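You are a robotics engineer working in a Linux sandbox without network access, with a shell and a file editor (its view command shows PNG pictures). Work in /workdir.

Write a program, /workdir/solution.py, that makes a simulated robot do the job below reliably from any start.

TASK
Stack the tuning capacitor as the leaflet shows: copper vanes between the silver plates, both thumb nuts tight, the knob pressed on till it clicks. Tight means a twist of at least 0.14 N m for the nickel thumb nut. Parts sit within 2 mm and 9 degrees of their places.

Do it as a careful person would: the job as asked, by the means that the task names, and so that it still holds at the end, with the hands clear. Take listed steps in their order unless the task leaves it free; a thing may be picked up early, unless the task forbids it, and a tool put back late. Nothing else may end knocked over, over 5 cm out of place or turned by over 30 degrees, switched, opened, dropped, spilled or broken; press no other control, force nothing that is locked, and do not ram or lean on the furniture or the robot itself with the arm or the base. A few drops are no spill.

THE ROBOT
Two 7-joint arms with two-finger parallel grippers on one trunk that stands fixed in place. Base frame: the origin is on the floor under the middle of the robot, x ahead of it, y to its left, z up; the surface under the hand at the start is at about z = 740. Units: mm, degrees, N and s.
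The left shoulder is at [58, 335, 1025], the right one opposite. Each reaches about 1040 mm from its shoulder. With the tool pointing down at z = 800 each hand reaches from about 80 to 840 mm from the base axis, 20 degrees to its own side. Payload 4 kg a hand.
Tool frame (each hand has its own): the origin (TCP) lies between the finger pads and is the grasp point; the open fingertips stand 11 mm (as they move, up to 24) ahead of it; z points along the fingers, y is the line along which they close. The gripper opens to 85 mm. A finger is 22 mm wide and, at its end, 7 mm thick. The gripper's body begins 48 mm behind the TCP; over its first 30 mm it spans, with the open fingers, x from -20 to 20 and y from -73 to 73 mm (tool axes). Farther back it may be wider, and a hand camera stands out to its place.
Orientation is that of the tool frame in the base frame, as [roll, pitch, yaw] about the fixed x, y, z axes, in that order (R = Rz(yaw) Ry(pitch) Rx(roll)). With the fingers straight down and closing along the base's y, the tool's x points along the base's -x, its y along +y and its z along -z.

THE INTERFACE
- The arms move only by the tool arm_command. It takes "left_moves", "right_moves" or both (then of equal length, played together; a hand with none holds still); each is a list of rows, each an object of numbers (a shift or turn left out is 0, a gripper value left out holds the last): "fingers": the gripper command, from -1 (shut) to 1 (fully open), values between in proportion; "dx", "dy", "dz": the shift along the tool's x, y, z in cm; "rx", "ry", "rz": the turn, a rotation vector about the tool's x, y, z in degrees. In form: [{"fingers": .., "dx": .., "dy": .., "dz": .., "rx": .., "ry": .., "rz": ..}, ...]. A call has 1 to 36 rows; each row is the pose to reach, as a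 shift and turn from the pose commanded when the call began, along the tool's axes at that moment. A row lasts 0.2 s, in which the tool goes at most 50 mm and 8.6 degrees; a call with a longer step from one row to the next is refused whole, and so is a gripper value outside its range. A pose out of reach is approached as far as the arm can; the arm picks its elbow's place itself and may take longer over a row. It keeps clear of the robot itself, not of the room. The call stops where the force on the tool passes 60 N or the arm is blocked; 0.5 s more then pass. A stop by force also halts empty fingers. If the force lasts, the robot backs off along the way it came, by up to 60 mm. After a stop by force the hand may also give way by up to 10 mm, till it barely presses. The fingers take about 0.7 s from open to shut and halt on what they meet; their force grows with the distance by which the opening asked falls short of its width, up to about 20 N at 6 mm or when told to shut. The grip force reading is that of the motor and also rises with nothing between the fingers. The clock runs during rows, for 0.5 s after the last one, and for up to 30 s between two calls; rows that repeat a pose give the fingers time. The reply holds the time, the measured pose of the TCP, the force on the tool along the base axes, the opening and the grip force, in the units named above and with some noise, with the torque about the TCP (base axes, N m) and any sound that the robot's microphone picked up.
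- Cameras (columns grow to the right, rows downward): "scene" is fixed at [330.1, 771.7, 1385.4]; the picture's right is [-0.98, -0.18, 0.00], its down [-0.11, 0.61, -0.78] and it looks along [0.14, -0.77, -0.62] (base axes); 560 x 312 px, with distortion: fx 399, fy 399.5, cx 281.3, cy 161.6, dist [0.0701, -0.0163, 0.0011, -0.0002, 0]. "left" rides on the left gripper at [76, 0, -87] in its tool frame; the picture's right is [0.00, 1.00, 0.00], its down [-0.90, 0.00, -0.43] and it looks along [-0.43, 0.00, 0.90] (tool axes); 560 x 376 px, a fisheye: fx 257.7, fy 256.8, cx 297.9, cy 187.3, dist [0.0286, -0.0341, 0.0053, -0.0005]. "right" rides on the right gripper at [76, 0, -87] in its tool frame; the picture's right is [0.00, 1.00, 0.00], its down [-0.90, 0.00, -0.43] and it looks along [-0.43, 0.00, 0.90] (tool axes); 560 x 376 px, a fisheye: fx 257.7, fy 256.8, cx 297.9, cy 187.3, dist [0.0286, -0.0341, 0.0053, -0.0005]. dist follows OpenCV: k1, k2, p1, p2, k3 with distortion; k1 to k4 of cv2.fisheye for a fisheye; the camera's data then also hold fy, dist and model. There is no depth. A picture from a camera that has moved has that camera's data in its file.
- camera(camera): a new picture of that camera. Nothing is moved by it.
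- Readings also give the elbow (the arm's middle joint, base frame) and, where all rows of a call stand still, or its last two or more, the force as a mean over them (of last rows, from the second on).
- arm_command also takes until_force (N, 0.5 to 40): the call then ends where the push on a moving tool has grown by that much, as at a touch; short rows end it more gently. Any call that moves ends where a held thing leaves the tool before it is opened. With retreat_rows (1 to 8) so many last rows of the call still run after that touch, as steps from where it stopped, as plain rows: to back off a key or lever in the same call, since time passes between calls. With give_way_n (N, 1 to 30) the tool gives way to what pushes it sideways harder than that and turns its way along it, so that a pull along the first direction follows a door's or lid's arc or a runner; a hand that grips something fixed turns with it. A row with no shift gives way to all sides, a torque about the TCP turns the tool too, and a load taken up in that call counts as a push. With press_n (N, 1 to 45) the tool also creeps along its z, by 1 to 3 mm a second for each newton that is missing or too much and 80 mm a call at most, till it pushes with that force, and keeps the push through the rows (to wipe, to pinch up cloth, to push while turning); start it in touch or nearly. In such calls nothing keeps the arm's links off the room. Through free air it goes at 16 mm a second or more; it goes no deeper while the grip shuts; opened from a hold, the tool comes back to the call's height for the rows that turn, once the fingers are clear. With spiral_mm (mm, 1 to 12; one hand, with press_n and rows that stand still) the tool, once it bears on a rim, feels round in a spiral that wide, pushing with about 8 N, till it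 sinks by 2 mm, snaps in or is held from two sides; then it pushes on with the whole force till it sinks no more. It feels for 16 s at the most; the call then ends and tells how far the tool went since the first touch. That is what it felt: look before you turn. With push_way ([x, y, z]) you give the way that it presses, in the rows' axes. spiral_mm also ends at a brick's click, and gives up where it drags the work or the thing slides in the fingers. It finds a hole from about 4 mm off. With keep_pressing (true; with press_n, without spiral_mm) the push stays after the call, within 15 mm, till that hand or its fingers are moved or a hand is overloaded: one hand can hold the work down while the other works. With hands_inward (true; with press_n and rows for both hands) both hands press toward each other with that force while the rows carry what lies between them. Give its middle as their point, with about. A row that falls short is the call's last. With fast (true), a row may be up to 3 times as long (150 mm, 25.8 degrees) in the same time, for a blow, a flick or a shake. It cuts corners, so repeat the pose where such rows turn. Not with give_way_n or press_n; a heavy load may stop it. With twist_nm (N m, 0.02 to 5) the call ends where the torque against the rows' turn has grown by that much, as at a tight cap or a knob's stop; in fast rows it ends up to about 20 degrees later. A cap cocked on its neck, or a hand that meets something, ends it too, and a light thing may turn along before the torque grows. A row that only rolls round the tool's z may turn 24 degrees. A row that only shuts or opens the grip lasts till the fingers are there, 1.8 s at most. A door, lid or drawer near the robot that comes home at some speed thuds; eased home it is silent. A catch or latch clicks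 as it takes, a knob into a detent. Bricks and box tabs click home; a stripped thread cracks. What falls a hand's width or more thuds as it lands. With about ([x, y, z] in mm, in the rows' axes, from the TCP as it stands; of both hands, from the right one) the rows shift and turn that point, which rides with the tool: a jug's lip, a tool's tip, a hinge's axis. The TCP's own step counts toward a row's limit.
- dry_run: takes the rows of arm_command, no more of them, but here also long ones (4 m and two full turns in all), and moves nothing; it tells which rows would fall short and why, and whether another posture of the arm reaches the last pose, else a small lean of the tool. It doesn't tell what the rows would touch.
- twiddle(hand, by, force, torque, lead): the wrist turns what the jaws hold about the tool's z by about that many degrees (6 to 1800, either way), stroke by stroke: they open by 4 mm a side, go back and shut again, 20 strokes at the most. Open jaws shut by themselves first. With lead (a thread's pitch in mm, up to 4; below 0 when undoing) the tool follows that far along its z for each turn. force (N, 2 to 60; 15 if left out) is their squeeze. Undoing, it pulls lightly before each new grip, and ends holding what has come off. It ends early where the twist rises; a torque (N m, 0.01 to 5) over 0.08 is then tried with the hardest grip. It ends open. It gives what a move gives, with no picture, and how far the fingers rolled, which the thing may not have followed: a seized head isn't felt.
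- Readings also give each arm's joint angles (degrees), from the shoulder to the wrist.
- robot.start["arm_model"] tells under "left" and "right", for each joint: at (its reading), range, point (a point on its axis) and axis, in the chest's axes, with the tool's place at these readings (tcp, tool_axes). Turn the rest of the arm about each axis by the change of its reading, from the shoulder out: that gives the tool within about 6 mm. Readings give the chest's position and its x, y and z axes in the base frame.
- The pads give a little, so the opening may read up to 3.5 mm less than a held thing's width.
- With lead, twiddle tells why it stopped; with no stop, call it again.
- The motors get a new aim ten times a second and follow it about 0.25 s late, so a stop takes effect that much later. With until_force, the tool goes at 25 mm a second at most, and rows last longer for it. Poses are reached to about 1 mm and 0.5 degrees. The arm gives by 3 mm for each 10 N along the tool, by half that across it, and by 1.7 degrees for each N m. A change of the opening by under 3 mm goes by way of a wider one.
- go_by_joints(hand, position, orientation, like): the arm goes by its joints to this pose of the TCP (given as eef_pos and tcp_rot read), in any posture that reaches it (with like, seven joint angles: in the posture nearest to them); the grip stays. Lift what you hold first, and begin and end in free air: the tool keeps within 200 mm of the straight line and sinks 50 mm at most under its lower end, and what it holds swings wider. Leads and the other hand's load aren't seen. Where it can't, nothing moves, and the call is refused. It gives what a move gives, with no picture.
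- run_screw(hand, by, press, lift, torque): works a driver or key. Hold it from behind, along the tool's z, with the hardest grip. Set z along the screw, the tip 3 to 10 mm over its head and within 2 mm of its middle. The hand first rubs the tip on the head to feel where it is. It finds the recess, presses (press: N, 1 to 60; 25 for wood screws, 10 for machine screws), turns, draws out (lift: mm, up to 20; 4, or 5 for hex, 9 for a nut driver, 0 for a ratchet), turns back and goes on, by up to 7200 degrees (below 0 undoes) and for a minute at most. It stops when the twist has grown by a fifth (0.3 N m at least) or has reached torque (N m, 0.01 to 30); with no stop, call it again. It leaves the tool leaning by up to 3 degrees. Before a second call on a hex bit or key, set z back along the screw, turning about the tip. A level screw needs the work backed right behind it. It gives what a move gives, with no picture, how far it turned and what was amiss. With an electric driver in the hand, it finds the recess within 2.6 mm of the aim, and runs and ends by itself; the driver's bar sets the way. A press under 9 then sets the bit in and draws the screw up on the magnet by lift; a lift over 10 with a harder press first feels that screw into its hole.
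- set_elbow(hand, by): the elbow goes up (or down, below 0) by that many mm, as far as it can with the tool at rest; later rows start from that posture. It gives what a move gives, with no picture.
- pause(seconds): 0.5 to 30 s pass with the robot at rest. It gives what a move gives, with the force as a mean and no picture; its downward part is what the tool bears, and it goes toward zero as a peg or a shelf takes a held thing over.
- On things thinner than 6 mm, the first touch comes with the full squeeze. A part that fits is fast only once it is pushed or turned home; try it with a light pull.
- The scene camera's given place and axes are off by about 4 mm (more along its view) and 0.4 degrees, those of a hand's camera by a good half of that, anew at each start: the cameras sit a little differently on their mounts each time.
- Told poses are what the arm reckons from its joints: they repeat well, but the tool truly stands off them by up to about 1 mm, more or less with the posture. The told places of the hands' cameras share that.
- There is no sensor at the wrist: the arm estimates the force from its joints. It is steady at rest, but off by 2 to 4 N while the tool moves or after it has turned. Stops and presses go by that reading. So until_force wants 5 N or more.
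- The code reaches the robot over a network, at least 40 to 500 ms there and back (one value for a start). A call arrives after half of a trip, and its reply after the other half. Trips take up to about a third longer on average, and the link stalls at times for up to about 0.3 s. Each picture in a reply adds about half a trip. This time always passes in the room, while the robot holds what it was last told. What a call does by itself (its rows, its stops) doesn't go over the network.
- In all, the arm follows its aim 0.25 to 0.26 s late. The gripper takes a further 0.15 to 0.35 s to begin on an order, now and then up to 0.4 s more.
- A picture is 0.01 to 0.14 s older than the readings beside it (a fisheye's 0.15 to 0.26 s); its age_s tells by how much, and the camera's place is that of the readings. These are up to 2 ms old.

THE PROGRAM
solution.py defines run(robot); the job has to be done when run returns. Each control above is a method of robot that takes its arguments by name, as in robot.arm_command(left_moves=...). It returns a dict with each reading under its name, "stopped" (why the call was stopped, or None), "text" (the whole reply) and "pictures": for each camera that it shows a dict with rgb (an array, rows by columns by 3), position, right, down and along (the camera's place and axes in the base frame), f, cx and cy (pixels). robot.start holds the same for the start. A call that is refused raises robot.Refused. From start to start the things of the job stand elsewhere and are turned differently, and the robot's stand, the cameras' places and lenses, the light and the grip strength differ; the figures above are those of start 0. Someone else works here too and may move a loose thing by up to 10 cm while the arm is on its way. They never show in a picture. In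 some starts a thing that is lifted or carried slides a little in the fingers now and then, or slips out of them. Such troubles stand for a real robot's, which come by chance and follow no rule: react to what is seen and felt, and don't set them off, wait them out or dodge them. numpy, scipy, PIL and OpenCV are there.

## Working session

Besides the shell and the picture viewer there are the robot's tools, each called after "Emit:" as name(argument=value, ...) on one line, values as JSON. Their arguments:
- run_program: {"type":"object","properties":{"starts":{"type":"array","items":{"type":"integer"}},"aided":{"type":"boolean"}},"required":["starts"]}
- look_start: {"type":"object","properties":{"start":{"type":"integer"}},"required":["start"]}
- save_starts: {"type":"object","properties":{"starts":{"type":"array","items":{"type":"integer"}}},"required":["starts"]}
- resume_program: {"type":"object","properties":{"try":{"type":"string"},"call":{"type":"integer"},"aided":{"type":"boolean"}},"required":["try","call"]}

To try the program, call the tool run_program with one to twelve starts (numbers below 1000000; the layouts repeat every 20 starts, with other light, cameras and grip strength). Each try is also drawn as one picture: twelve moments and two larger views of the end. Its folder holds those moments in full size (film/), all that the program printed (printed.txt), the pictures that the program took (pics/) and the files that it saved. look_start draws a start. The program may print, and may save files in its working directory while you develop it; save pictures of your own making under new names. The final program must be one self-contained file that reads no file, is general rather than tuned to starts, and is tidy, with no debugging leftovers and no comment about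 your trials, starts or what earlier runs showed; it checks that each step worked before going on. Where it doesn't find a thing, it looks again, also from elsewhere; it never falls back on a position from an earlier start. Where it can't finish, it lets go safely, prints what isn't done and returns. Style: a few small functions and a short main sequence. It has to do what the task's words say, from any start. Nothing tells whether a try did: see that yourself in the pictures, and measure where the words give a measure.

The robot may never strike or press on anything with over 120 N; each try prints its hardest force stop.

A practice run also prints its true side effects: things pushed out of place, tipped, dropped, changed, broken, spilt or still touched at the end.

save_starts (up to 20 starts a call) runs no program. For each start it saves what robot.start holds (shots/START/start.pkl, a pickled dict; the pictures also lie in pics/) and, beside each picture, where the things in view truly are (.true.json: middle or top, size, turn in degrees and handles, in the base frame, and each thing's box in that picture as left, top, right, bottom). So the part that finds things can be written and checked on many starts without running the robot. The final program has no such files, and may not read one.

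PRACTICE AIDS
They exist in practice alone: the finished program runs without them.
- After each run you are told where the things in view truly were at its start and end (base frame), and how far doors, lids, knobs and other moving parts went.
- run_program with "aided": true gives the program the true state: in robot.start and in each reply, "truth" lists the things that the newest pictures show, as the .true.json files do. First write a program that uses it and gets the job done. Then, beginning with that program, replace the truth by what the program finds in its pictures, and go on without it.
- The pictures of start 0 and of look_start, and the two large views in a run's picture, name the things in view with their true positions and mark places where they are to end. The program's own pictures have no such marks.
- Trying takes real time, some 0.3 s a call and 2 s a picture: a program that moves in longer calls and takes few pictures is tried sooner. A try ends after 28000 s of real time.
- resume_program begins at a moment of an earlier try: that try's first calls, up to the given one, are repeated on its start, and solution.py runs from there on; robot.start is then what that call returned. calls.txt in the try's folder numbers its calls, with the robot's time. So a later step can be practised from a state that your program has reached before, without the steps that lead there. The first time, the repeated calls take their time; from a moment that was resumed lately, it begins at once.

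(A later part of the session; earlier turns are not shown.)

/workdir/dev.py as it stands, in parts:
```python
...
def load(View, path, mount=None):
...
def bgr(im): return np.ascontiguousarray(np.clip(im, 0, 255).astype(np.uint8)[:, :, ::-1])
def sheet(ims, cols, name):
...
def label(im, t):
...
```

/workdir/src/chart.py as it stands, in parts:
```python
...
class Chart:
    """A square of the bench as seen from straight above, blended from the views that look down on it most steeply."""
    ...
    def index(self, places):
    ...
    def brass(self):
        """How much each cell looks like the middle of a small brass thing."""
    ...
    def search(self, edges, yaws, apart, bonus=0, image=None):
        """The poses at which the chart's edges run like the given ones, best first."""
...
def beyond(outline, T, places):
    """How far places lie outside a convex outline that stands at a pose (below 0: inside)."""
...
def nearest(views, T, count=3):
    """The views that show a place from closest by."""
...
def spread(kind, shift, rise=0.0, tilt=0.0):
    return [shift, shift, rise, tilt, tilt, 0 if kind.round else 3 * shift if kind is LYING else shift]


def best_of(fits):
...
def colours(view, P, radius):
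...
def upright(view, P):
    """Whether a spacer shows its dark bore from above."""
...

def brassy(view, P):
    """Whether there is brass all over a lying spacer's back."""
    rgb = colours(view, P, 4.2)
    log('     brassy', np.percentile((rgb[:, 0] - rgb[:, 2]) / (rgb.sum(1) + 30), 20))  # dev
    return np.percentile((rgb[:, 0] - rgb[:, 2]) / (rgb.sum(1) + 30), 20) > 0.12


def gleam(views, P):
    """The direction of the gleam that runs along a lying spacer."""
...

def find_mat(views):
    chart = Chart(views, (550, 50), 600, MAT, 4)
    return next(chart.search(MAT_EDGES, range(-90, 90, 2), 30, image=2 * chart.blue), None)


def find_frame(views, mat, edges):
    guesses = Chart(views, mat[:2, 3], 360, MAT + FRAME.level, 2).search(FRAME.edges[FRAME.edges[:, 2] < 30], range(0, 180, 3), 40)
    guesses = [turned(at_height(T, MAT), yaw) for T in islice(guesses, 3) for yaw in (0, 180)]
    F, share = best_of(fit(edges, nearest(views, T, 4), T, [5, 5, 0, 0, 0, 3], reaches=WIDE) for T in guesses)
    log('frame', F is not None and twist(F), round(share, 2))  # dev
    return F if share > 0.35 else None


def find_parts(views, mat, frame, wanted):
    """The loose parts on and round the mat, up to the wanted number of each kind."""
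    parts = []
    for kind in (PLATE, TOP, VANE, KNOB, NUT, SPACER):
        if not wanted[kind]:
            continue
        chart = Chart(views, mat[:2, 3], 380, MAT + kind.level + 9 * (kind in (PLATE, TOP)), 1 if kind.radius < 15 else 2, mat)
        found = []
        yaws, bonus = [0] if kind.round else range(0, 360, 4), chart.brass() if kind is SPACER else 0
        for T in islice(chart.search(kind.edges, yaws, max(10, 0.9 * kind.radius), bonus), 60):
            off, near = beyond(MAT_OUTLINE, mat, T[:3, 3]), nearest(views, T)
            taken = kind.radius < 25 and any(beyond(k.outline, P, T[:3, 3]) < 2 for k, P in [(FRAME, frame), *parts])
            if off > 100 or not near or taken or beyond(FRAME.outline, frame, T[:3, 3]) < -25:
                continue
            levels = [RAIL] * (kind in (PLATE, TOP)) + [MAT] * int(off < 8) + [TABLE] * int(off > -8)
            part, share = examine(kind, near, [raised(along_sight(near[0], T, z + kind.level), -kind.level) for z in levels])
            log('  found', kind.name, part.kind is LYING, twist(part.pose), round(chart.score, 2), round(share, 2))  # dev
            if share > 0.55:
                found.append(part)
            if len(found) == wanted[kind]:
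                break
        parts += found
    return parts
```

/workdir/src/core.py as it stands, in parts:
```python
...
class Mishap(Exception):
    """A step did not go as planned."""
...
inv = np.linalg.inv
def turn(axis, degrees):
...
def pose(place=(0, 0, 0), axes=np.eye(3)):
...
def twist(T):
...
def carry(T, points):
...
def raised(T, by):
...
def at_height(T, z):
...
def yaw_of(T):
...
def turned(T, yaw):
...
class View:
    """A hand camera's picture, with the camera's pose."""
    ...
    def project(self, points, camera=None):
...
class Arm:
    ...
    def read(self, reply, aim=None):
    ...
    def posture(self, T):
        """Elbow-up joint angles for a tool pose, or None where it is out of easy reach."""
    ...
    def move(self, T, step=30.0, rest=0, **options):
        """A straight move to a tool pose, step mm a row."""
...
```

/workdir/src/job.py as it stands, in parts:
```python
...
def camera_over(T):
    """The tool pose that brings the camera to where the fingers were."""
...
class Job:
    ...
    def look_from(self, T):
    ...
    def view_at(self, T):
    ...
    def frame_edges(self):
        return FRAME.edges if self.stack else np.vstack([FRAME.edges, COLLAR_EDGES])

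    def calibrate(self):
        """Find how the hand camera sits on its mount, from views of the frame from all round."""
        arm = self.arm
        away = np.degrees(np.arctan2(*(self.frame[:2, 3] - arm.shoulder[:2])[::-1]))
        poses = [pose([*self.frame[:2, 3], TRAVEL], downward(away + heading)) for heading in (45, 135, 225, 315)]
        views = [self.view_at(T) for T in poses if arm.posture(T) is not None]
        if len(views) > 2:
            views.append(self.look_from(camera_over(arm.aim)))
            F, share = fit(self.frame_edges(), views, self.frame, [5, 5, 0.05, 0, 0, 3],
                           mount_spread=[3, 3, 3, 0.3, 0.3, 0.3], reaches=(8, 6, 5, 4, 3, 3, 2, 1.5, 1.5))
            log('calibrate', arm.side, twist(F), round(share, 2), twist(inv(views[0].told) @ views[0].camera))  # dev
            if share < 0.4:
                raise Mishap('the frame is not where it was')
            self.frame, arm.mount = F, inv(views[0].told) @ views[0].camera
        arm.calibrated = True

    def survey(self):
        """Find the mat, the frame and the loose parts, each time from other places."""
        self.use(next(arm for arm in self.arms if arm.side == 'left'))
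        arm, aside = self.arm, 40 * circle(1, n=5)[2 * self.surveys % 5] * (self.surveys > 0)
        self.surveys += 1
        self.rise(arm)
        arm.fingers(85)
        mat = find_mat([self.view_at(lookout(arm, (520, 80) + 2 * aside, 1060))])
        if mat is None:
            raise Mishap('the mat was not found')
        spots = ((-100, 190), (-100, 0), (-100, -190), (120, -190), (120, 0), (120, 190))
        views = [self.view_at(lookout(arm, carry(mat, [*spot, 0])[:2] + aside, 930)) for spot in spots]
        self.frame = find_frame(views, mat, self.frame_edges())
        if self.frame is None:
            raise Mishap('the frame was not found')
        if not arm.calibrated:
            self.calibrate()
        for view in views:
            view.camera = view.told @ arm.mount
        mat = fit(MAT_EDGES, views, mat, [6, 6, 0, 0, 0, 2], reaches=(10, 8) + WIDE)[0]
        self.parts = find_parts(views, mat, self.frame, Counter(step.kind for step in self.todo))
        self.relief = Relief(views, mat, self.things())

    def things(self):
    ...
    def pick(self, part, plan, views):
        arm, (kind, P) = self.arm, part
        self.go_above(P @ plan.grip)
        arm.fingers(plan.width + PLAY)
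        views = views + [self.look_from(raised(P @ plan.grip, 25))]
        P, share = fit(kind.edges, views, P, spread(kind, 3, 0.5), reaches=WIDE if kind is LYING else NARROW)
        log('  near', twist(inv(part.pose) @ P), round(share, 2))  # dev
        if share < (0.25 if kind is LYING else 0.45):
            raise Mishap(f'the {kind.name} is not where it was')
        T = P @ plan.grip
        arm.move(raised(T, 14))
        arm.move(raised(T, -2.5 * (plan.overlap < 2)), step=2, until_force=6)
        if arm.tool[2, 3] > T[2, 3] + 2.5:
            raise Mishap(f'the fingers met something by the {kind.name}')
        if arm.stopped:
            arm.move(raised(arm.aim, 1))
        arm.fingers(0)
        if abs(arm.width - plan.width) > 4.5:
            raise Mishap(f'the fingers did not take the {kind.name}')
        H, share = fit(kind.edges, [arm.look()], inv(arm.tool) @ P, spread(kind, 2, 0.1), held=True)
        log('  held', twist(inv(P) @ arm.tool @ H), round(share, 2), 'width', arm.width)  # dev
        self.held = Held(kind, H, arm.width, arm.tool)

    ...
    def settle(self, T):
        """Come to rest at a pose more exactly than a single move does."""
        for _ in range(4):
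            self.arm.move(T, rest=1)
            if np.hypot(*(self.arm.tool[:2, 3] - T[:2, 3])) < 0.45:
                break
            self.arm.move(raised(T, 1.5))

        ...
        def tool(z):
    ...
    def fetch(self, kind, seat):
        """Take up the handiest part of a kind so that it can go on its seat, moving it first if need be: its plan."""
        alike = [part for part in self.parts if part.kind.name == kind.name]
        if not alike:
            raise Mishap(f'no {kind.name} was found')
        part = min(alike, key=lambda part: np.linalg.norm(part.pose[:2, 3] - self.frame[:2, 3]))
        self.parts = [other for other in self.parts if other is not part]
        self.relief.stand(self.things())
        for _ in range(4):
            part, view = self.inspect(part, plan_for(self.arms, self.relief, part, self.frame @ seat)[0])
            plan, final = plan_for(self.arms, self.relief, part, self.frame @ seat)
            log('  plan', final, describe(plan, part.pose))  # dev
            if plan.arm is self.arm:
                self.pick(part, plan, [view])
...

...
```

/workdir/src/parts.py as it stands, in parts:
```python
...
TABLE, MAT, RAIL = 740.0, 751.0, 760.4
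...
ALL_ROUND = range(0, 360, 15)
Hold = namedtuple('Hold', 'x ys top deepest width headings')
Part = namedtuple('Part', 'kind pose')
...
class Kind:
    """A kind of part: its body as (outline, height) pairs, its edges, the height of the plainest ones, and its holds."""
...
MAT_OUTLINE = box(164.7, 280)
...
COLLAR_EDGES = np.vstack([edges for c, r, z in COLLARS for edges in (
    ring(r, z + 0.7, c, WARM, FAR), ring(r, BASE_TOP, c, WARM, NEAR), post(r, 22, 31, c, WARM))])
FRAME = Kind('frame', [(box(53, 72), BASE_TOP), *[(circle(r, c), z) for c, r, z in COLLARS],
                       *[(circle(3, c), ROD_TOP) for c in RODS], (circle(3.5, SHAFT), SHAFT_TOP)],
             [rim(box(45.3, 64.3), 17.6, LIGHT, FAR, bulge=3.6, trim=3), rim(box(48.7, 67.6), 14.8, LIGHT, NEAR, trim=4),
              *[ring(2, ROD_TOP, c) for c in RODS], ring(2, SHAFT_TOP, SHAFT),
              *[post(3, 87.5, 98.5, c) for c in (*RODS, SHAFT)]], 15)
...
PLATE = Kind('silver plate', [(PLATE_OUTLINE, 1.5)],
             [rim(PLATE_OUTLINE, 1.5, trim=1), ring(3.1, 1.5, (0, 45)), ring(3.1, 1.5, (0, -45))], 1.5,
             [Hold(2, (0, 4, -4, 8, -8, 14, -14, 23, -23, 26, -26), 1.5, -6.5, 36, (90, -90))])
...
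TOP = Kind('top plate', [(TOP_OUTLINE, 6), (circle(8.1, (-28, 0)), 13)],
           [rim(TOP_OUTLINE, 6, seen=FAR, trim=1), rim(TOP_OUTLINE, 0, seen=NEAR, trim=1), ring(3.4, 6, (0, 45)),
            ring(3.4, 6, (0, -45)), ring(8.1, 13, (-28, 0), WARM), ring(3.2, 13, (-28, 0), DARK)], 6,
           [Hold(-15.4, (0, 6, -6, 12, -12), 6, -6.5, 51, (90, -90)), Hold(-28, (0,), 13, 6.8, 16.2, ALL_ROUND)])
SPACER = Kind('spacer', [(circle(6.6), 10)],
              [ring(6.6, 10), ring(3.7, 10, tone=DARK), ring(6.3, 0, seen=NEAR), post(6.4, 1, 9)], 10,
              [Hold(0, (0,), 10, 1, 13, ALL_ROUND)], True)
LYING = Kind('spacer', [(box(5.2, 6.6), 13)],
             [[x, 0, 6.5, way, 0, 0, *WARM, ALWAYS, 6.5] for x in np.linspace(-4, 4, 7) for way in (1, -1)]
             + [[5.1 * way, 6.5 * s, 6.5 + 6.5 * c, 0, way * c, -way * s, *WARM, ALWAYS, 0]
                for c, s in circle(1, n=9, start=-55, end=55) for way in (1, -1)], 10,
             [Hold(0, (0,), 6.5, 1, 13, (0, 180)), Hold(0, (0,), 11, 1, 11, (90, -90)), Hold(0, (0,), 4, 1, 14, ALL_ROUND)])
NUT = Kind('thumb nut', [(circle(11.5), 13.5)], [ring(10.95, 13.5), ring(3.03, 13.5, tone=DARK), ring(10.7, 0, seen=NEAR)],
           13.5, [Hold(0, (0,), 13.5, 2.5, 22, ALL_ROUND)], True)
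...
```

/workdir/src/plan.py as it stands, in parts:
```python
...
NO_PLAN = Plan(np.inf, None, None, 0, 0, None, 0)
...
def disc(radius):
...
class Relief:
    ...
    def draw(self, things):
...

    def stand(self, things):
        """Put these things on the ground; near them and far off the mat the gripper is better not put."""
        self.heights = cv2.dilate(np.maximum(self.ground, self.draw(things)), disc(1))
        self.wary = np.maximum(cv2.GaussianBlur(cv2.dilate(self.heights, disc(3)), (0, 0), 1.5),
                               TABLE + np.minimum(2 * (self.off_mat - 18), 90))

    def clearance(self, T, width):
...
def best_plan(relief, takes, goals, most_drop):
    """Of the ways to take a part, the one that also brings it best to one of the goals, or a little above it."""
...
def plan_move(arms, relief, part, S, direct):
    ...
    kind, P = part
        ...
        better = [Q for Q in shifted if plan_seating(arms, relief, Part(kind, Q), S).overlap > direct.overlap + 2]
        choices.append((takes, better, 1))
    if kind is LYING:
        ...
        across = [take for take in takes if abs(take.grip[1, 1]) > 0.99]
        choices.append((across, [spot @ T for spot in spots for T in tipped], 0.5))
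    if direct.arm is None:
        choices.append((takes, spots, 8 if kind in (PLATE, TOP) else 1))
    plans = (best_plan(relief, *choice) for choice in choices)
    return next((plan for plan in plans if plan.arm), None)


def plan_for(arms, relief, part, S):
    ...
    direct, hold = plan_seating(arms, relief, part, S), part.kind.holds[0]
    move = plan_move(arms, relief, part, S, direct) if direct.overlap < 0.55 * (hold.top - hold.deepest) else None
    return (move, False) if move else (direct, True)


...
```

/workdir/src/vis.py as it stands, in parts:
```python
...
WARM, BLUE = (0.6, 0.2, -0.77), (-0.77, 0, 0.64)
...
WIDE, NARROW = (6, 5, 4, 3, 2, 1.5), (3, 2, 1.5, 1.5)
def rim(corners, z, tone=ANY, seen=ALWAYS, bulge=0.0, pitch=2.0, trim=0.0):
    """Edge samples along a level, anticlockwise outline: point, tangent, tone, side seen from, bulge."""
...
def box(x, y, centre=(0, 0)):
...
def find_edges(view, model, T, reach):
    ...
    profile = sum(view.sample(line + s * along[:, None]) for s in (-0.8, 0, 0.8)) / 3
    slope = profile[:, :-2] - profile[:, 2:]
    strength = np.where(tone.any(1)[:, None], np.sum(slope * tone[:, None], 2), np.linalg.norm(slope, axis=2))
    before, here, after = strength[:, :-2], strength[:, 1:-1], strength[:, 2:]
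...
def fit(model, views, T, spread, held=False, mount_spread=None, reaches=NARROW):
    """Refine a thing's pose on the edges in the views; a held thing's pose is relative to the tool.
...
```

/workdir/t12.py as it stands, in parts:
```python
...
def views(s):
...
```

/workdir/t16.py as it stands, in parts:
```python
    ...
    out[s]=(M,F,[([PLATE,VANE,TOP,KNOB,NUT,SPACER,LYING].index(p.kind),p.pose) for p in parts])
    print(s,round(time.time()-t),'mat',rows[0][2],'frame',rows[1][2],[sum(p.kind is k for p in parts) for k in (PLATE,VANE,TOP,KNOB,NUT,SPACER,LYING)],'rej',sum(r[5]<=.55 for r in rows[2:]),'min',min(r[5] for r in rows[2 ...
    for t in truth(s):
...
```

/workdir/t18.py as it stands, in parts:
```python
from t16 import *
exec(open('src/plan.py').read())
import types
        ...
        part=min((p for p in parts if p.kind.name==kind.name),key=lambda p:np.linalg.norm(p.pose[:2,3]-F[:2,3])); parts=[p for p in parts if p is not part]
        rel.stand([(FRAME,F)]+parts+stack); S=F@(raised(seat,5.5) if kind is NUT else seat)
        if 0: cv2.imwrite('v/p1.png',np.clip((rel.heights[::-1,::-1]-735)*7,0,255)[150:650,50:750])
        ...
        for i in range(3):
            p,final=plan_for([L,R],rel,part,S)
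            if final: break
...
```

```bash
cd /workdir && grep -B3 -A1 BLOCKED runs/014_start40/trace.txt | cut -c7-130 | head -42; grep -e same -e frame -e held runs/014_start40/log.txt | sed 's/  */ /g' | head -20 | cut -c1-120; grep -e "found thumb" runs/014_start40/log.txt | sed 's/  */ /g' | head -12
```

```text
. 132.1 l [473.3 128.6 888.4] w 21.2 F [ 1.4 -0.1 -0.2]  
. 133.3 l [473.1 128.7 882.8] w 21.2 F [ 0.3  0.8 -0.1]  
. 136.7 l [473.3 128.6 877.5] w 21.2 F [ 0.2  1.1 -0.5] stopped in row 13 (left hand): the force on the tool changed by as m
KED at -2.7583931236285935
view 20

. 152.5 l [472.2 128.2 883.2] w 21.2 F [-0.1 -0.3 -0.4]  
. 153.5 l [472.2 127.9 884.4] w 21.2 F [-0.3 -0.1 -1.1]  
. 157.4 l [471.6 128.8 876.6] w 21.2 F [0.9 0.7 1.2] stopped in row 15 (left hand): the force on the tool changed by as much
KED at -3.9509958267324237
view 23

. 172.1 l [473.1 128.5 884. ] w 21.2 F [1.8 0.3 0.4]  
. 173.3 l [472.8 128.5 883. ] w 21.2 F [1.6 1.8 1.3]  
. 176.7 l [473.  128.  877.5] w 21.2 F [-0.6 -2.   0.2] stopped in row 13 (left hand): the force on the tool changed by as m
KED at -2.927117572237421
view 26

. 257.4 l [472.9 130.  886.5] w 21.2 F [-0.2 -0.5 -1.1]  
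. 258.6 l [472.6 129.6 881.5] w 21.2 F [-0.9 -2.5 -1.8]  
. 261.4 l [472.4 130.  876.3] w 21.2 F [-1.2  2.5  1.9] stopped in row 10 (left hand): the force on the tool changed by as m
KED at -2.4276848611798414
view 39

. 273.6 l [472.5 129.1 883.1] w 21.2 F [ 0.8  1.9 -1. ]  
. 274.8 l [472.6 129.5 881.8] w 21.2 F [0.7 1.5 0.3]  
. 278.2 l [472.2 130.4 875.7] w 21.2 F [-1.  -0.2  0.6] stopped in row 13 (left hand): the force on the tool changed by as m
KED at -3.6123821051303366
view 42

. 294.1 l [472.8 128.8 882.1] w 21.2 F [-0.6 -0.4 -0.7]  
. 295.1 l [472.9 128.6 884.1] w 21.2 F [ 0.6 -0.2 -0.4]  
. 298.5 l [473.  128.7 877.5] w 21.2 F [-0.5  0.6  1.2] stopped in row 13 (left hand): the force on the tool changed by as m
KED at -1.8458530376071849
view 45
frame [ 718.51 -283.72 751. 0. 0. 89.95] 0.45
frame [455.89 85.87 751. 0. 0. 0.02] 0.41
 held [-1.3 1.19 0.01 0. -0. -0. ] 0.58 width 21.2
 frame [ 1.16 -1.51 3.62 0. 0. -0.09] 0.94
 same [-0.07 0.28 0.03 0. -0. 0. ] 0.56 slid [-0.03 -0.04 1.19 0.18 1.78 0. ] 0.7
 frame [-0.07 -0.21 0.29 0. 0. -0.03] 0.92
 same [-0.06 -0.19 -0.01 -0. -0. -0. ] 0.72 slid [-0.03 -0.04 -0.05 0.89 -0.25 -0. ] 0.75
 frame [-0.17 0.13 -0.13 0. 0. 0.06] 0.93
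 same [ 0.1 -0.01 -0. -0. -0. -0. ] 0.71 slid [ 0.01 -0. -0.07 -0.25 0.45 0. ] 0.7
frame [458.9 85.15 751. 0. 0. -0.29] 0.45
 held [ 0.31 0.94 0. -0. 0. 0. ] 0.19 width 21.2
 frame [-2.02 -0.88 3.33 0. 0. 0.18] 0.92
 same [ 0.05 0.09 0. -0. 0. 0. ] 0.18 slid [-0.1 -0.06 2.95 1.94 -1.76 0. ] 0.72
 frame [0.2 0.08 0.58 0. 0. 0.08] 0.95
 same [-0.05 -0.19 -0. 0. -0. 0. ] 0.71 slid [-0.07 -0.12 -0.01 0.33 0.17 0. ] 0.72
 frame [ 0.05 0.05 0.06 0. 0. -0.01] 0.93
 same [-0.22 0.13 0.02 0. -0. 0. ] 0.72 slid [-0.08 -0.09 0.45 -0.26 0.21 -0. ] 0.71
frame [458.85 85.6 751. 0. 0. 0.01] 0.5
 frame [-1.65 -1.49 3.91 0. 0. -0.13] 0.9
 nut [-0.16 -0.08 -0.45 0. 0. -0. ] 0.35 [('frame', [456.0, 85.0, 802.0], -90.0)]
 found thumb nut False [307.55 -28.03 751. 0. 0. 0. ] 0.94 0.49
 found thumb nut False [363.82 -24.63 751. 0. 0. 0. ] 0.92 0.53
 found thumb nut False [466.42 -32.94 751. 0. 0. 0. ] 0.64 0.4
 found thumb nut False [512.01 203.24 751. 0. 0. 0. ] 0.54 0.35
 found thumb nut False [240.41 293.22 740. 0. 0. 0. ] 0.51 0.46
 found thumb nut False [280.15 90.25 751. 0. 0. 0. ] 0.49 0.31
 found thumb nut False [449.96 85.15 751. 0. 0. 0. ] 0.46 0.32
 found thumb nut False [276.04 219.54 751. 0. 0. 0. ] 0.45 0.35
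 found thumb nut False [258.32 44.46 740. 0. 0. 0. ] 0.44 0.4
 found thumb nut False [ 271.29 -111.32 740. 0. 0. 0. ] 0.44 0.37
 found thumb nut False [654.62 -18.19 740. 0. 0. 0. ] 0.42 0.43
 found thumb nut False [667.63 3.88 740. 0. 0. 0. ] 0.42 0.38
```

```bash
cd /workdir; for s in 2 18; do grep -n -e view -e inspect -e brassy -e MISHAP -e STEP -e near runs/013_start$s/trace.txt | grep -B2 -e "inspect spacer True" | grep -v brassy | sed 's/  */ /g' | tr '\n' ' ' | cut -c1-1800; echo; done
```

```text
297: view 34 299: inspect spacer True [ -2.02 -1.37 0. 0. 0. 178.63] 0.0 -- 921: view 95 923: inspect spacer True [ 1.91 -1.5 0. 0. 0. 0.12] 0.0 -- 1045: view 103 1047: inspect spacer True [ -0.68 2.24 0. 0. 0. 173.46] 0.0 

307: view 49 309: inspect spacer True [-0.14 0.83 0. 0. 0. 0.35] 0.99 -- 332: view 52 334: inspect spacer True [ -1.94 -3.56 0. 0. 0. 176.78] 0.0 -- 378: view 60 380: inspect spacer True [-0.68 2.66 0. 0. 0. 1.03] 0.0 -- 424: view 68 426: inspect spacer True [-0.34 -2.38 0. 0. 0. -1.57] 0.0 -- 470: view 76 472: inspect spacer True [-0.68 -0.81 0. 0. 0. 0.62] 0.97 
```

```bash
cd /workdir && cat > s2.py <<'E'
from dev import *
def trace(a): pass
def log(*a): pass
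for f in 'core vis parts chart'.split(): exec(open('src/'+f+'.py').read())
import json,glob,re
def truth(s):
    th=[]
    for f in glob.glob(f'shots/{s%20}/**/*.true.json',recursive=True):
        for t in json.load(open(f))['things']:
            if not any(t['name']==u['name'] and t['centre']==u['centre'] for u in th): th.append(t)
    return th
if __name__=='__main__':
  ims=[]
  for s,n in [(2,34),(2,95),(2,103),(18,49),(18,52),(18,60),(18,68),(18,76),(18,77)]:
    v=load(View,f'runs/013_start{s}/v{n:03d}.pkl')
    c=Chart([v],v.tool[:2,3],40,TABLE+10)
    b=c.brass(); cell=np.unravel_index(b.argmax(),b.shape); P=pose([*c.places[cell],TABLE])
    px=v.project(carry(P,[[0,0,7]]))[0]; z=7
    M=np.array([[z,0,-(px[0]-20)*z],[0,z,-(px[1]-20)*z]]); im=cv2.warpAffine(bgr(v.rgb),M,(40*z,40*z),flags=cv2.INTER_CUBIC)
    ims.append(label(im,f'{s}/{n} {P[:2,3].round()}'))
  sheet(ims,5,'v/s.png')
E
python s2.py
```

```text
(no output)
```

View /workdir/v/s.png

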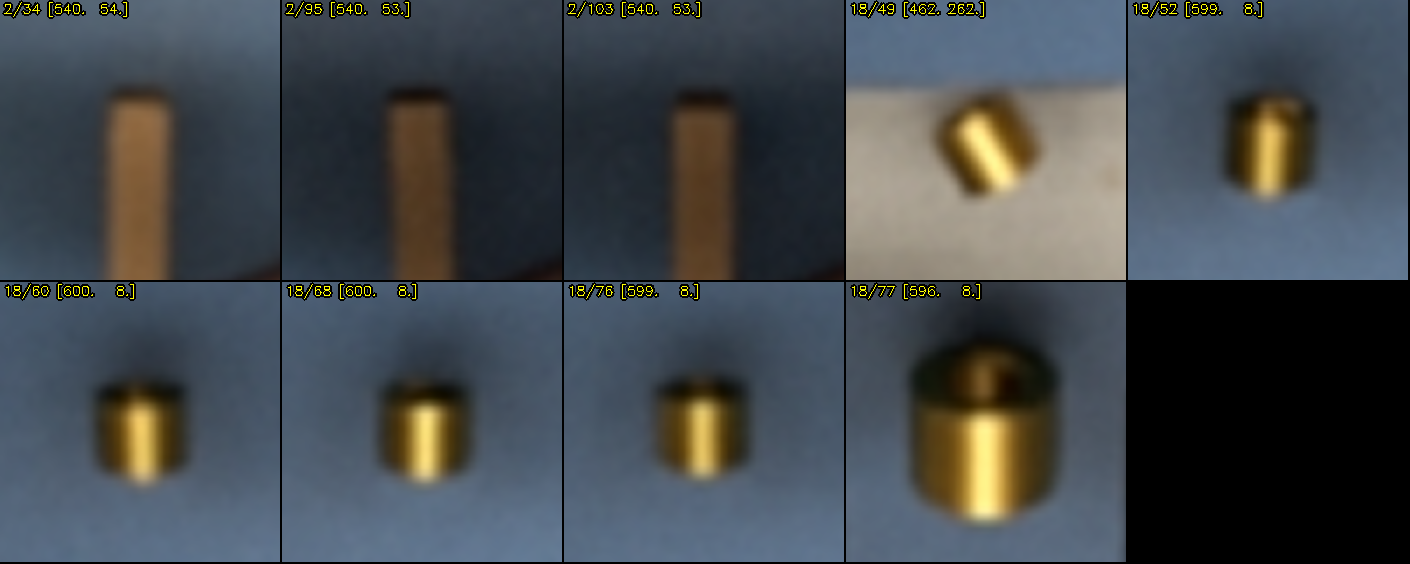

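```bash
cd /workdir && python - <<'E'
import re
p='src/vis.py'; s=open(p).read()
s=s.replace("""    slope = profile[:, :-2] - profile[:, 2:]
""","""    by_hue = (tone == WARM).all(1)
    profile[by_hue] *= 250 / (np.abs(profile[by_hue].sum(2, keepdims=True)) + 60)
    slope = profile[:, :-2] - profile[:, 2:]
""")
open(p,'w').write(s)
E
cat > t19.py <<'E'
from s2 import *
import pickle
VS=pickle.load(open('vs.pkl','rb'))
rng=np.random.default_rng(0)
def lying(views,T):
    return best_of(fit(LYING.edges, views, pose(T[:3, 3], turn('z', gleam(views[:2], T)+a)), spread(LYING, 3), reaches=WIDE) for a in (0,))
def br(view,P):
    rgb = colours(view, P, 4.2); return np.percentile((rgb[:, 0] - rgb[:, 2]) / (rgb.sum(1) + 30), 20)
for s,n,xy,z in [(2,34,(540,54),751),(2,95,(540,53),751),(18,49,(462,262),740),(18,52,(599,8),751),(18,60,(599,8),751),(18,68,(599,8),751),(18,76,(599,8),751),(18,77,(599,8),751)]:
    v=load(View,f'runs/013_start{s}/v{n:03d}.pkl'); out=[]
    for k in range(5):
        P,sh=lying([v],pose([*(np.array(xy)+rng.normal(0,1.8,2)),z])); out.append(f'{P[:2,3].round(1)} {yaw_of(P)%180:.0f} {sh:.2f} {br(v,P):.2f}')
    print(s,n,' | '.join(out))
for s in VS:
    vs=[View(*a) for a in VS[s]]
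    for t in truth(s):
        if t['name']=='brass spacer' and t['tilt']==90:
            T=pose([*t['centre'][:2],740 if t['centre'][2]<750 else 751]); near=nearest(vs,T); out=[]
            for k in range(3):
                P,sh=lying(near,pose(np.r_[rng.normal(0,1.5,2),0])@T); out.append(f'{(P[:2,3]-T[:2,3]).round(1)} {(yaw_of(P)-t["yaw"])%180-90:.0f} {sh:.2f} {br(near[0],P):.2f}')
            print(s,t['centre'],' | '.join(out))
E
python t19.py
```

```text
2 34 [540.3  52.3] 0 0.22 0.03 | [541.2  55.6] 178 0.22 0.03 | [539.1  55.6] 178 0.22 0.03 | [542.3  55.7] 179 0.22 0.02 | [538.7  52.3] 2 0.22 0.03
2 95 [538.9  53.8] 177 0.19 0.07 | [532.8  54.2] 179 0.32 -0.00 | [534.   50.5] 7 0.24 -0.00 | [539.   54.1] 2 0.22 0.03 | [540.8  54.2] 1 0.22 0.02
18 49 [461.8 264. ] 26 0.50 0.20 | [462.5 261.7] 30 0.56 0.24 | [463.  261.8] 29 0.55 0.26 | [462.5 261.6] 31 0.58 0.23 | [462.6 261.7] 30 0.56 0.24
18 52 [601.9   8.9] 176 0.31 0.14 | [602.2   8.9] 175 0.34 0.14 | [602.3   8.8] 176 0.38 0.15 | [602.1   8.9] 176 0.34 0.15 | [602.4   8.9] 177 0.38 0.14
18 60 [601.3   9.2] 5 0.31 0.08 | [604.    8.8] 176 0.41 0.16 | [603.2   6.2] 177 0.36 0.22 | [604.1   8.9] 178 0.41 0.15 | [604.1   8.9] 178 0.41 0.16
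18 68 [603.1   5.8] 175 0.37 0.16 | [604.4   8.7] 176 0.54 0.17 | [602.7   8.9] 175 0.30 0.15 | [604.5   8.7] 176 0.50 0.17 | [601.5   6. ] 175 0.31 0.15
18 76 [603.    6.1] 177 0.38 0.19 | [603.8   6.2] 178 0.50 0.20 | [603.1   6.2] 176 0.41 0.20 | [604.2   9. ] 177 0.47 0.16 | [603.1   6. ] 175 0.35 0.19
18 77 [602.7   8.2] 177 0.38 0.26 | [602.7   6.6] 175 0.35 0.29 | [602.7   6.6] 176 0.35 0.29 | [602.    8.2] 178 0.31 0.25 | [602.4   8.3] 179 0.38 0.26
2 [234.0, 320.0, 746.0] [-0.2 -0.5] -4 0.56 0.23 | [-0.5 -0.5] -3 0.58 0.23 | [-0.8  0. ] -4 0.60 0.23
2 [257.0, 274.0, 746.0] [1.5 2.3] -1 0.36 0.20 | [1.2 2.3] 1 0.37 0.19 | [1.3 2.3] 1 0.37 0.19
6 [285.0, 69.0, 746.0] [ 2.1 -0.3] 1 0.39 0.28 | [ 2.1 -0.3] 0 0.39 0.29 | [ 2.2 -0.3] 2 0.39 0.28
9 [360.0, 28.0, 746.0] [ 0.2 -0.9] -2 0.51 0.25 | [ 0.6 -0.8] -2 0.53 0.25 | [ 0.4 -0.9] -2 0.52 0.25
9 [746.0, 341.0, 746.0] [-1.1 -0.9] 1 0.76 0.29 | [-1.3 -0.8] 1 0.75 0.29 | [-1.4 -0.8] -2 0.76 0.29
10 [731.0, -107.0, 746.0] [ 0.4 -1. ] -0 0.50 0.19 | [ 0.4 -0.9] -0 0.51 0.18 | [ 0.4 -1.4] -0 0.45 0.19
14 [657.0, 236.0, 746.0] [-0.9 -0.8] -4 0.70 0.21 | [-0.9 -0.7] -4 0.70 0.21 | [-0.9 -0.7] -4 0.70 0.21
15 [479.0, 328.0, 746.0] [-0.1 -0.8] -7 0.59 0.32 | [ 0.6 -0.6] -4 0.50 0.32 | [ 0.8 -0.4] 2 0.50 0.33
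16 [680.0, 164.0, 746.0] [ 0.4 -2.5] 0 0.38 0.21 | [ 0.5 -2.3] -0 0.38 0.21 | [ 0.8 -1.6] 1 0.36 0.22
16 [691.0, 80.0, 746.0] [-0.6 -1.3] -3 0.57 0.26 | [-0.5 -1.3] -3 0.56 0.26 | [-1.5 -0.5] 36 0.27 0.27
18 [462.0, 260.0, 746.0] [0.5 1.7] -3 0.41 0.21 | [0.5 1.8] -3 0.41 0.21 | [0.4 1.7] -2 0.41 0.21
```

```bash
cd /workdir && python - <<'E'
p='src/vis.py'; s=open(p).read()
s=s.replace("""    by_hue = (tone == WARM).all(1)
    profile[by_hue] *= 250 / (np.abs(profile[by_hue].sum(2, keepdims=True)) + 60)
""","")
open(p,'w').write(s)
p='src/chart.py'; s=open(p).read()
a=s.index("def brassy("); b=s.index("def find_mat(")
s=s[:a]+'''def lying_spacer(view, T):
    """A spacer on its side, told by its brass colour and the gleam along its back: its pose, and how well it fits."""
    patch, middle = Chart([view], T[:2, 3], 20, T[2, 3] + 9, 0.5), T[:2, 3]
    brass = patch.blue < min(np.percentile(patch.blue, 40) - 0.1, -0.06)
    for _ in range(6):
        distance = np.linalg.norm(patch.places - middle, axis=2)
        if not brass[distance < 9].any():
            return T, 0.0
        middle = patch.places[brass & (distance < 9)].mean(0)
    light, back = patch.rgb.mean(2), distance < 3.5
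    gx, gy = np.gradient(light)
    across = np.sum((gx + 1j * gy)[back] ** 2)
    shiny = light[back].std() > 0.15 * light[back].mean() and abs(across) > 0.5 * np.sum((gx ** 2 + gy ** 2)[back])
    share = brass[distance < 5.5].mean() - 2 * brass[(distance > 9.5) & (distance < 13)].mean()
    log('     brassy', round(light[back].std() / light[back].mean(), 2), round(abs(across) / np.sum((gx ** 2 + gy ** 2)[back] + 1e-9), 2), round(share, 2))  # dev
    return pose([*middle, T[2, 3]], turn('z', np.degrees(np.angle(across)) / 2 + 90)), share * shiny


def examine(kind, views, guesses):
    """Fit a part from the best of some guesses, level or else askew: (part, share of its edges that are there)."""
    P, share = best_of(fit(kind.edges, views, T, spread(kind, 4), reaches=WIDE) for T in guesses)
    if kind is SPACER and not (share > 0.62 and upright(views[0], P)):
        kind, (P, share) = LYING, best_of(lying_spacer(views[0], T) for T in guesses)
    elif not kind.round:
        askew, better = fit(kind.edges, views, P, spread(kind, 4, 8, 10), reaches=WIDE)
        if better > share + 0.1:
            P, share = askew, better
    return Part(kind, P), share


'''+s[b:]
s=s.replace("0 if kind.round else 3 * shift if kind is LYING else shift]","0 if kind.round else shift]")
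a=s.index("def find_frame("); b=s.index("def find_parts(")
s=s[:a]+'''def find_frame(views, mat, edges):
    guesses = Chart(views, mat[:2, 3], 360, MAT + FRAME.level, 2).search(FRAME.edges[FRAME.edges[:, 2] < 30], range(0, 180, 3), 40)
    guesses = islice((at_height(T, MAT) for T in guesses if beyond(MAT_OUTLINE, mat, T[:3, 3]) < 50), 4)
    F, share = best_of(fit(edges, nearest(views, T, 2), turned(T, yaw), [5, 5, 3, 0, 0, 3], reaches=(10, 8) + WIDE)
                       for T in guesses for yaw in (0, 180))
    log('frame', F is not None and twist(F), round(share, 2))  # dev
    return at_height(F, MAT) if share > 0.4 else None


'''+s[b:]
open(p,'w').write(s)
p='src/parts.py'; s=open(p).read()
a=s.index("LYING = Kind("); b=s.index("NUT = Kind(")
s=s[:a]+'''LYING = Kind('spacer', [(box(5.2, 6.6), 13)], [rim(box(5, 6.5), 9)], 9,
             [Hold(0, (0,), 6.5, 1, 13, (0, 180)), Hold(0, (0,), 11, 1, 11, (90, -90)), Hold(0, (0,), 4, 1, 14, ALL_ROUND)])
'''+s[b:]
open(p,'w').write(s)
E
cat > t19.py <<'E'
from s2 import *
import pickle
VS=pickle.load(open('vs.pkl','rb'))
rng=np.random.default_rng(0); last=[0]
def log(*a): last[0]=tuple(map(float,a[1:]))
for s,n,xy,z in [(2,34,(540,54),751),(2,95,(540,53),751),(18,49,(462,262),740),(18,52,(599,8),751),(18,60,(599,8),751),(18,68,(599,8),751),(18,76,(599,8),751),(18,77,(599,8),751)]:
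    v=load(View,f'runs/013_start{s}/v{n:03d}.pkl'); out=[]
    for k in range(2):
        P,sh=lying_spacer(v,pose([*(np.array(xy)+rng.normal(0,2.8,2)),z])); out.append(f'{P[:2,3].round(1)} {yaw_of(P)%180:.0f} {sh:.2f} {last[0]}')
    print(s,n,' | '.join(out))
for s in VS:
    vs=[View(*a) for a in VS[s]]
    for t in truth(s):
        if t['name']=='brass spacer' and t['tilt']==90:
            T=pose([*t['centre'][:2],740 if t['centre'][2]<750 else 751]); near=nearest(vs,T); out=[]
            for k in range(2):
                P,sh=lying_spacer(near[k],pose(np.r_[rng.normal(0,2.5,2),0])@T); out.append(f'{(P[:2,3]-T[:2,3]).round(1)} {(yaw_of(P)-t["yaw"])%180-90:.0f} {sh:.2f} {last[0]}')
            print(s,t['centre'],' | '.join(out))
E
python t19.py
```

```text
2 34 [540.1  54.1] 178 0.00 0 | [541.3  53.9] 179 0.00 0
2 95 [538.8  52.5] 1 0.00 0 | [543.2  52.6] 175 0.00 0
18 49 [461.5 262. ] 29 1.00 0 | [461.5 261.9] 29 1.00 0
18 52 [603.    7.2] 179 1.00 0 | [603.    7.2] 178 1.00 0
18 60 [602.8   7.3] 177 1.00 0 | [602.8   7.4] 177 1.00 0
18 68 [602.8   7.3] 176 1.00 0 | [602.8   7.3] 176 1.00 0
18 76 [602.5   7.6] 175 1.00 0 | [602.5   7.6] 175 1.00 0
18 77 [603.2   7.3] 175 0.00 0 | [603.3   7.3] 176 0.00 0
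2 [234.0, 320.0, 746.0] [ 0.4 -0.2] -1 0.96 0 | [ 0.9 -0.9] 23 0.00 0
2 [257.0, 274.0, 746.0] [ 0.9 -0.1] 1 1.00 0 | [ 2.  -2.5] 1 0.63 0
6 [285.0, 69.0, 746.0] [-0.2  0.1] -0 1.00 0 | [-0.1 -1. ] -7 0.99 0
9 [360.0, 28.0, 746.0] [ 0.2 -0.1] -4 1.00 0 | [-0.   1.3] -2 1.00 0
9 [746.0, 341.0, 746.0] [-0.1 -0.1] 1 1.00 0 | [-0.1 -2. ] 0 1.00 0
10 [731.0, -107.0, 746.0] [-1.2 -1.1] 1 0.79 0 | [-1.1  0.6] 8 0.00 0
14 [657.0, 236.0, 746.0] [0.4 0.7] -1 1.00 0 | [-0.1 -0.7] -1 1.00 0
15 [479.0, 328.0, 746.0] [ 0.3 -0.3] -7 1.00 0 | [-2.2 -1.1] 1 0.36 0
16 [680.0, 164.0, 746.0] [-0.4 -0.6] -2 1.00 0 | [-0.6  1.4] 1 0.70 0
16 [691.0, 80.0, 746.0] [0.4 0. ] 1 1.00 0 | [-0.1 -1.7] 2 1.00 0
18 [462.0, 260.0, 746.0] [0.7 0.1] -0 1.00 0 | [ 1.4 -1.5] 1 0.60 0
```

```bash
cd /workdir && sed -i 's/^def log(\*a): last.*/import s2\ns2.log=lambda *a: last.__setitem__(0,tuple(round(float(x),2) for x in a[1:]))/' t19.py && python t19.py | sed 's/\[[^]]*\]//g'
```

```text
2 34  178 0.00 (0.04, 0.85, 0.5) |  179 0.00 (0.03, 0.85, 0.44)
2 95  1 0.00 (0.05, 0.76, 0.62) |  175 0.00 (0.03, 0.73, 0.4)
18 49  29 1.00 (0.3, 0.97, 1.0) |  29 1.00 (0.31, 0.95, 1.0)
18 52  179 1.00 (0.36, 0.85, 1.0) |  178 1.00 (0.36, 0.87, 1.0)
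18 60  177 1.00 (0.33, 0.85, 1.0) |  177 1.00 (0.32, 0.84, 1.0)
18 68  176 1.00 (0.34, 0.8, 1.0) |  176 1.00 (0.35, 0.82, 1.0)
18 76  175 1.00 (0.35, 0.92, 1.0) |  175 1.00 (0.34, 0.87, 1.0)
18 77  175 0.00 (0.45, 0.39, 1.0) |  176 0.00 (0.45, 0.4, 1.0)
2   -1 0.96 (0.28, 0.99, 0.96) |  23 0.00 (0.23, 0.16, 1.0)
2   1 1.00 (0.29, 0.87, 1.0) |  1 0.63 (0.48, 0.98, 0.63)
6   -0 1.00 (0.33, 0.97, 1.0) |  -7 0.99 (0.22, 0.6, 0.99)
9   -4 1.00 (0.3, 0.85, 1.0) |  -2 1.00 (0.34, 0.94, 1.0)
9   1 1.00 (0.21, 0.94, 1.0) |  0 1.00 (0.28, 0.88, 1.0)
10   1 0.79 (0.22, 0.95, 0.79) |  8 0.00 (0.16, 0.43, 0.92)
14   -1 1.00 (0.37, 0.99, 1.0) |  -1 1.00 (0.32, 0.93, 1.0)
15   -7 1.00 (0.25, 0.61, 1.0) |  1 0.36 (0.18, 0.97, 0.36)
16   -2 1.00 (0.18, 0.87, 1.0) |  1 0.70 (0.17, 0.58, 0.7)
16   1 1.00 (0.21, 0.88, 1.0) |  2 1.00 (0.22, 0.62, 1.0)
18   -0 1.00 (0.27, 0.92, 1.0) |  1 0.60 (0.46, 0.98, 0.6)
```

```bash
cd /workdir && python - <<'E'
p='src/chart.py'; s=open(p).read()
s=s.replace("> 0.15 * light[back].mean() and abs(across) > 0.5 *","> 0.11 * light[back].mean() and abs(across) > 0.25 *")
s=s.replace('''def find_mat(''','''def confirm(part, views):
    """A part's exact pose from the views so far, and how well the last of them shows it there."""
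    kind, P = part
    if kind is LYING:
        Q, share = lying_spacer(views[-1], P)
        return pose(Q[:3, 3], P[:3, :3]), share
    P = fit(kind.edges, views, P, spread(kind, 3, 0.5))[0]
    return P, fit(kind.edges, views[-1:], P, spread(kind, 0.3))[1]


def find_mat(''')
open(p,'w').write(s)

p='src/plan.py'; s=open(p).read()
s=s.replace('''    def stand(self, things):
        """Put these things on the ground; near them and far off the mat the gripper is better not put."""
        self.heights = cv2.dilate(np.maximum(self.ground, self.draw(things)), disc(1))
        self.wary = np.maximum(cv2.GaussianBlur(cv2.dilate(self.heights, disc(3)), (0, 0), 1.5),
                               TABLE + np.minimum(2 * (self.off_mat - 18), 90))
''','''    def stand(self, things, wanted):
        """Put these things on the ground; near them, and farther off the mat than need be, the gripper is better not put."""
        self.heights = cv2.dilate(np.maximum(self.ground, self.draw(things)), disc(1))
        border = max(18, self.off_mat[self.chart.index(wanted[:3, 3])] + 5)
        self.wary = np.maximum(cv2.GaussianBlur(cv2.dilate(self.heights, disc(3)), (0, 0), 1.5), TABLE + 2 * (self.off_mat - border))
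''')
s=s.replace('''        choices.append((takes, better, 1))''','''        choices.append(best_plan(relief, takes, better, 1))''')
s=s.replace('''        choices.append((across, [spot @ T for spot in spots for T in tipped], 0.5))''','''        choices.append(best_plan(relief, across, [spot @ T for spot in spots for T in tipped], 0.5))''')
s=s.replace('''        choices.append((takes, spots, 8 if kind in (PLATE, TOP) else 1))
    plans = (best_plan(relief, *choice) for choice in choices)
    return next((plan for plan in plans if plan.arm), None)
''','''        detour = best_plan(relief, takes, spots, 8 if kind in (PLATE, TOP) else 1)
        choices.append(detour._replace(cost=detour.cost + 1))
    return min(choices, key=lambda plan: plan.cost, default=NO_PLAN)
''')
s=s.replace('''if direct.overlap < 0.55 * (hold.top - hold.deepest) else None
    return (move, False) if move else (direct, True)''','''if direct.overlap < 0.55 * (hold.top - hold.deepest) else NO_PLAN
    return (move, False) if move.arm else (direct, True)''')
open(p,'w').write(s)

p='src/job.py'; s=open(p).read()
s=s.replace('''        return FRAME.edges if self.stack else np.vstack([FRAME.edges, COLLAR_EDGES])
''','''        """The frame's edges, with those of its uppermost plate or vane, or else of its collars."""
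        flat = [kind.edges + np.r_[seat[:3, 3], np.zeros(8)] for kind, seat in self.stack if not kind.round]
        return np.vstack([FRAME.edges, flat[-1] if flat else COLLAR_EDGES])
''')
a=s.index("        views = [self.view_at(T) for T in poses if"); b=s.index("    def survey(")
s=s[:a]+'''        poses = [T for T in poses if arm.posture(T) is not None]
        if len(poses) > 2:
            views = [self.view_at(T) for T in poses] + [self.look_from(camera_over(poses[-1]))]
            F, share = fit(self.frame_edges(), views, self.frame, [5, 5, 0.05, 0, 0, 3],
                           mount_spread=[3, 3, 3, 0.3, 0.3, 0.3], reaches=(10, 8, 6, 5, 4, 3, 3, 2, 1.5, 1.5))
            log('calibrate', arm.side, twist(F), round(share, 2), twist(inv(views[0].told) @ views[0].camera))  # dev
            if share < 0.4:
                raise Mishap('the frame is not where it was')
            self.frame, arm.mount, arm.calibrated = F, inv(views[0].told) @ views[0].camera, True

'''+s[b:]
s=s.replace('''        views = views + [self.look_from(raised(P @ plan.grip, 25))]
        P, share = fit(kind.edges, views, P, spread(kind, 3, 0.5), reaches=WIDE if kind is LYING else NARROW)
''','''        P, share = confirm(part, views + [self.look_from(raised(P @ plan.grip, 25))])
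''').replace("if share < (0.25 if kind is LYING else 0.45):","if share < 0.4:")
s=s.replace("self.relief.stand(self.things())\n        for _ in range(4):\n","for _ in range(4):\n            self.relief.stand(self.things(), part.pose)\n")
open(p,'w').write(s)
E
sed -i "s/^for f in 'core vis parts chart'/def trace(a): pass\nfor f in 'core vis parts chart'/; s/'mat',rows\[0\]\[2\],'frame',rows\[1\]\[2\]/'frame',rows[0][2]/; s/rows\[2:\]/rows[1:]/g" t16.py; sed -i 's/rel.stand(\[(FRAME,F)\]+parts+stack); S=/S=/; s/^            p,final=plan_for/            rel.stand([(FRAME,F)]+parts+stack,part.pose); p,final=plan_for/' t18.py; python t16.py | cut -c1-170 | sed 's/np.float64//g'
```

```text
2 8 frame 0.81 [4, 3, 1, 1, 2, 6, 2] rej 0 min 0.78 minscore 0.97 [0.29, 0.27]
    truth [234.0, 320.0, 746.0] 90 [ 0.4 -0.2  0.5] True -1
    truth [257.0, 274.0, 746.0] 90 [ 0.9 -0.1  0.5] True 1
3 8 frame 0.84 [4, 3, 1, 1, 2, 8, 0] rej 0 min 0.78 minscore 1.12 []
6 8 frame 0.76 [4, 3, 1, 1, 2, 7, 1] rej 0 min 0.77 minscore 1.22 [0.32]
    truth [285.0, 69.0, 746.0] 90 [-0.2  0.1  0.5] True 0
9 8 frame 0.83 [4, 3, 1, 1, 2, 6, 2] rej 0 min 0.77 minscore 0.99 [0.21, 0.29]
    truth [360.0, 28.0, 746.0] 90 [ 0.2 -0.1  0.5] True -3
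    truth [746.0, 341.0, 746.0] 90 [-0.1 -0.1  0.5] True 1
10 8 frame 0.86 [4, 3, 1, 1, 2, 7, 1] rej 0 min 0.78 minscore 0.98 [0.22]
    truth [731.0, -107.0, 746.0] 90 [-1.1 -1.   0.5] True 2
13 8 frame 0.73 [4, 3, 1, 1, 2, 8, 0] rej 0 min 0.74 minscore 1.18 []
14 8 frame 0.81 [4, 3, 1, 1, 2, 7, 1] rej 0 min 0.78 minscore 1.2 [0.38]
    truth [657.0, 236.0, 746.0] 90 [0.4 0.7 0.5] True -1
15 8 frame 0.84 [4, 3, 1, 1, 2, 7, 1] rej 0 min 0.8 minscore 1.01 [0.25]
    truth [479.0, 328.0, 746.0] 90 [ 0.3 -0.3  0.5] True -7
16 8 frame 0.84 [4, 3, 1, 1, 2, 6, 2] rej 0 min 0.74 minscore 0.98 [0.21, 0.18]
    truth [680.0, 164.0, 746.0] 90 [-0.3 -0.6  0.5] True -2
    truth [691.0, 80.0, 746.0] 90 [0.4 0.1 0.5] True 1
18 8 frame 0.74 [4, 3, 1, 1, 2, 7, 1] rej 0 min 0.76 minscore 0.99 [0.28, 0.27]
    truth [462.0, 260.0, 746.0] 90 [ 3.6  0.6 11.5] True 0
```

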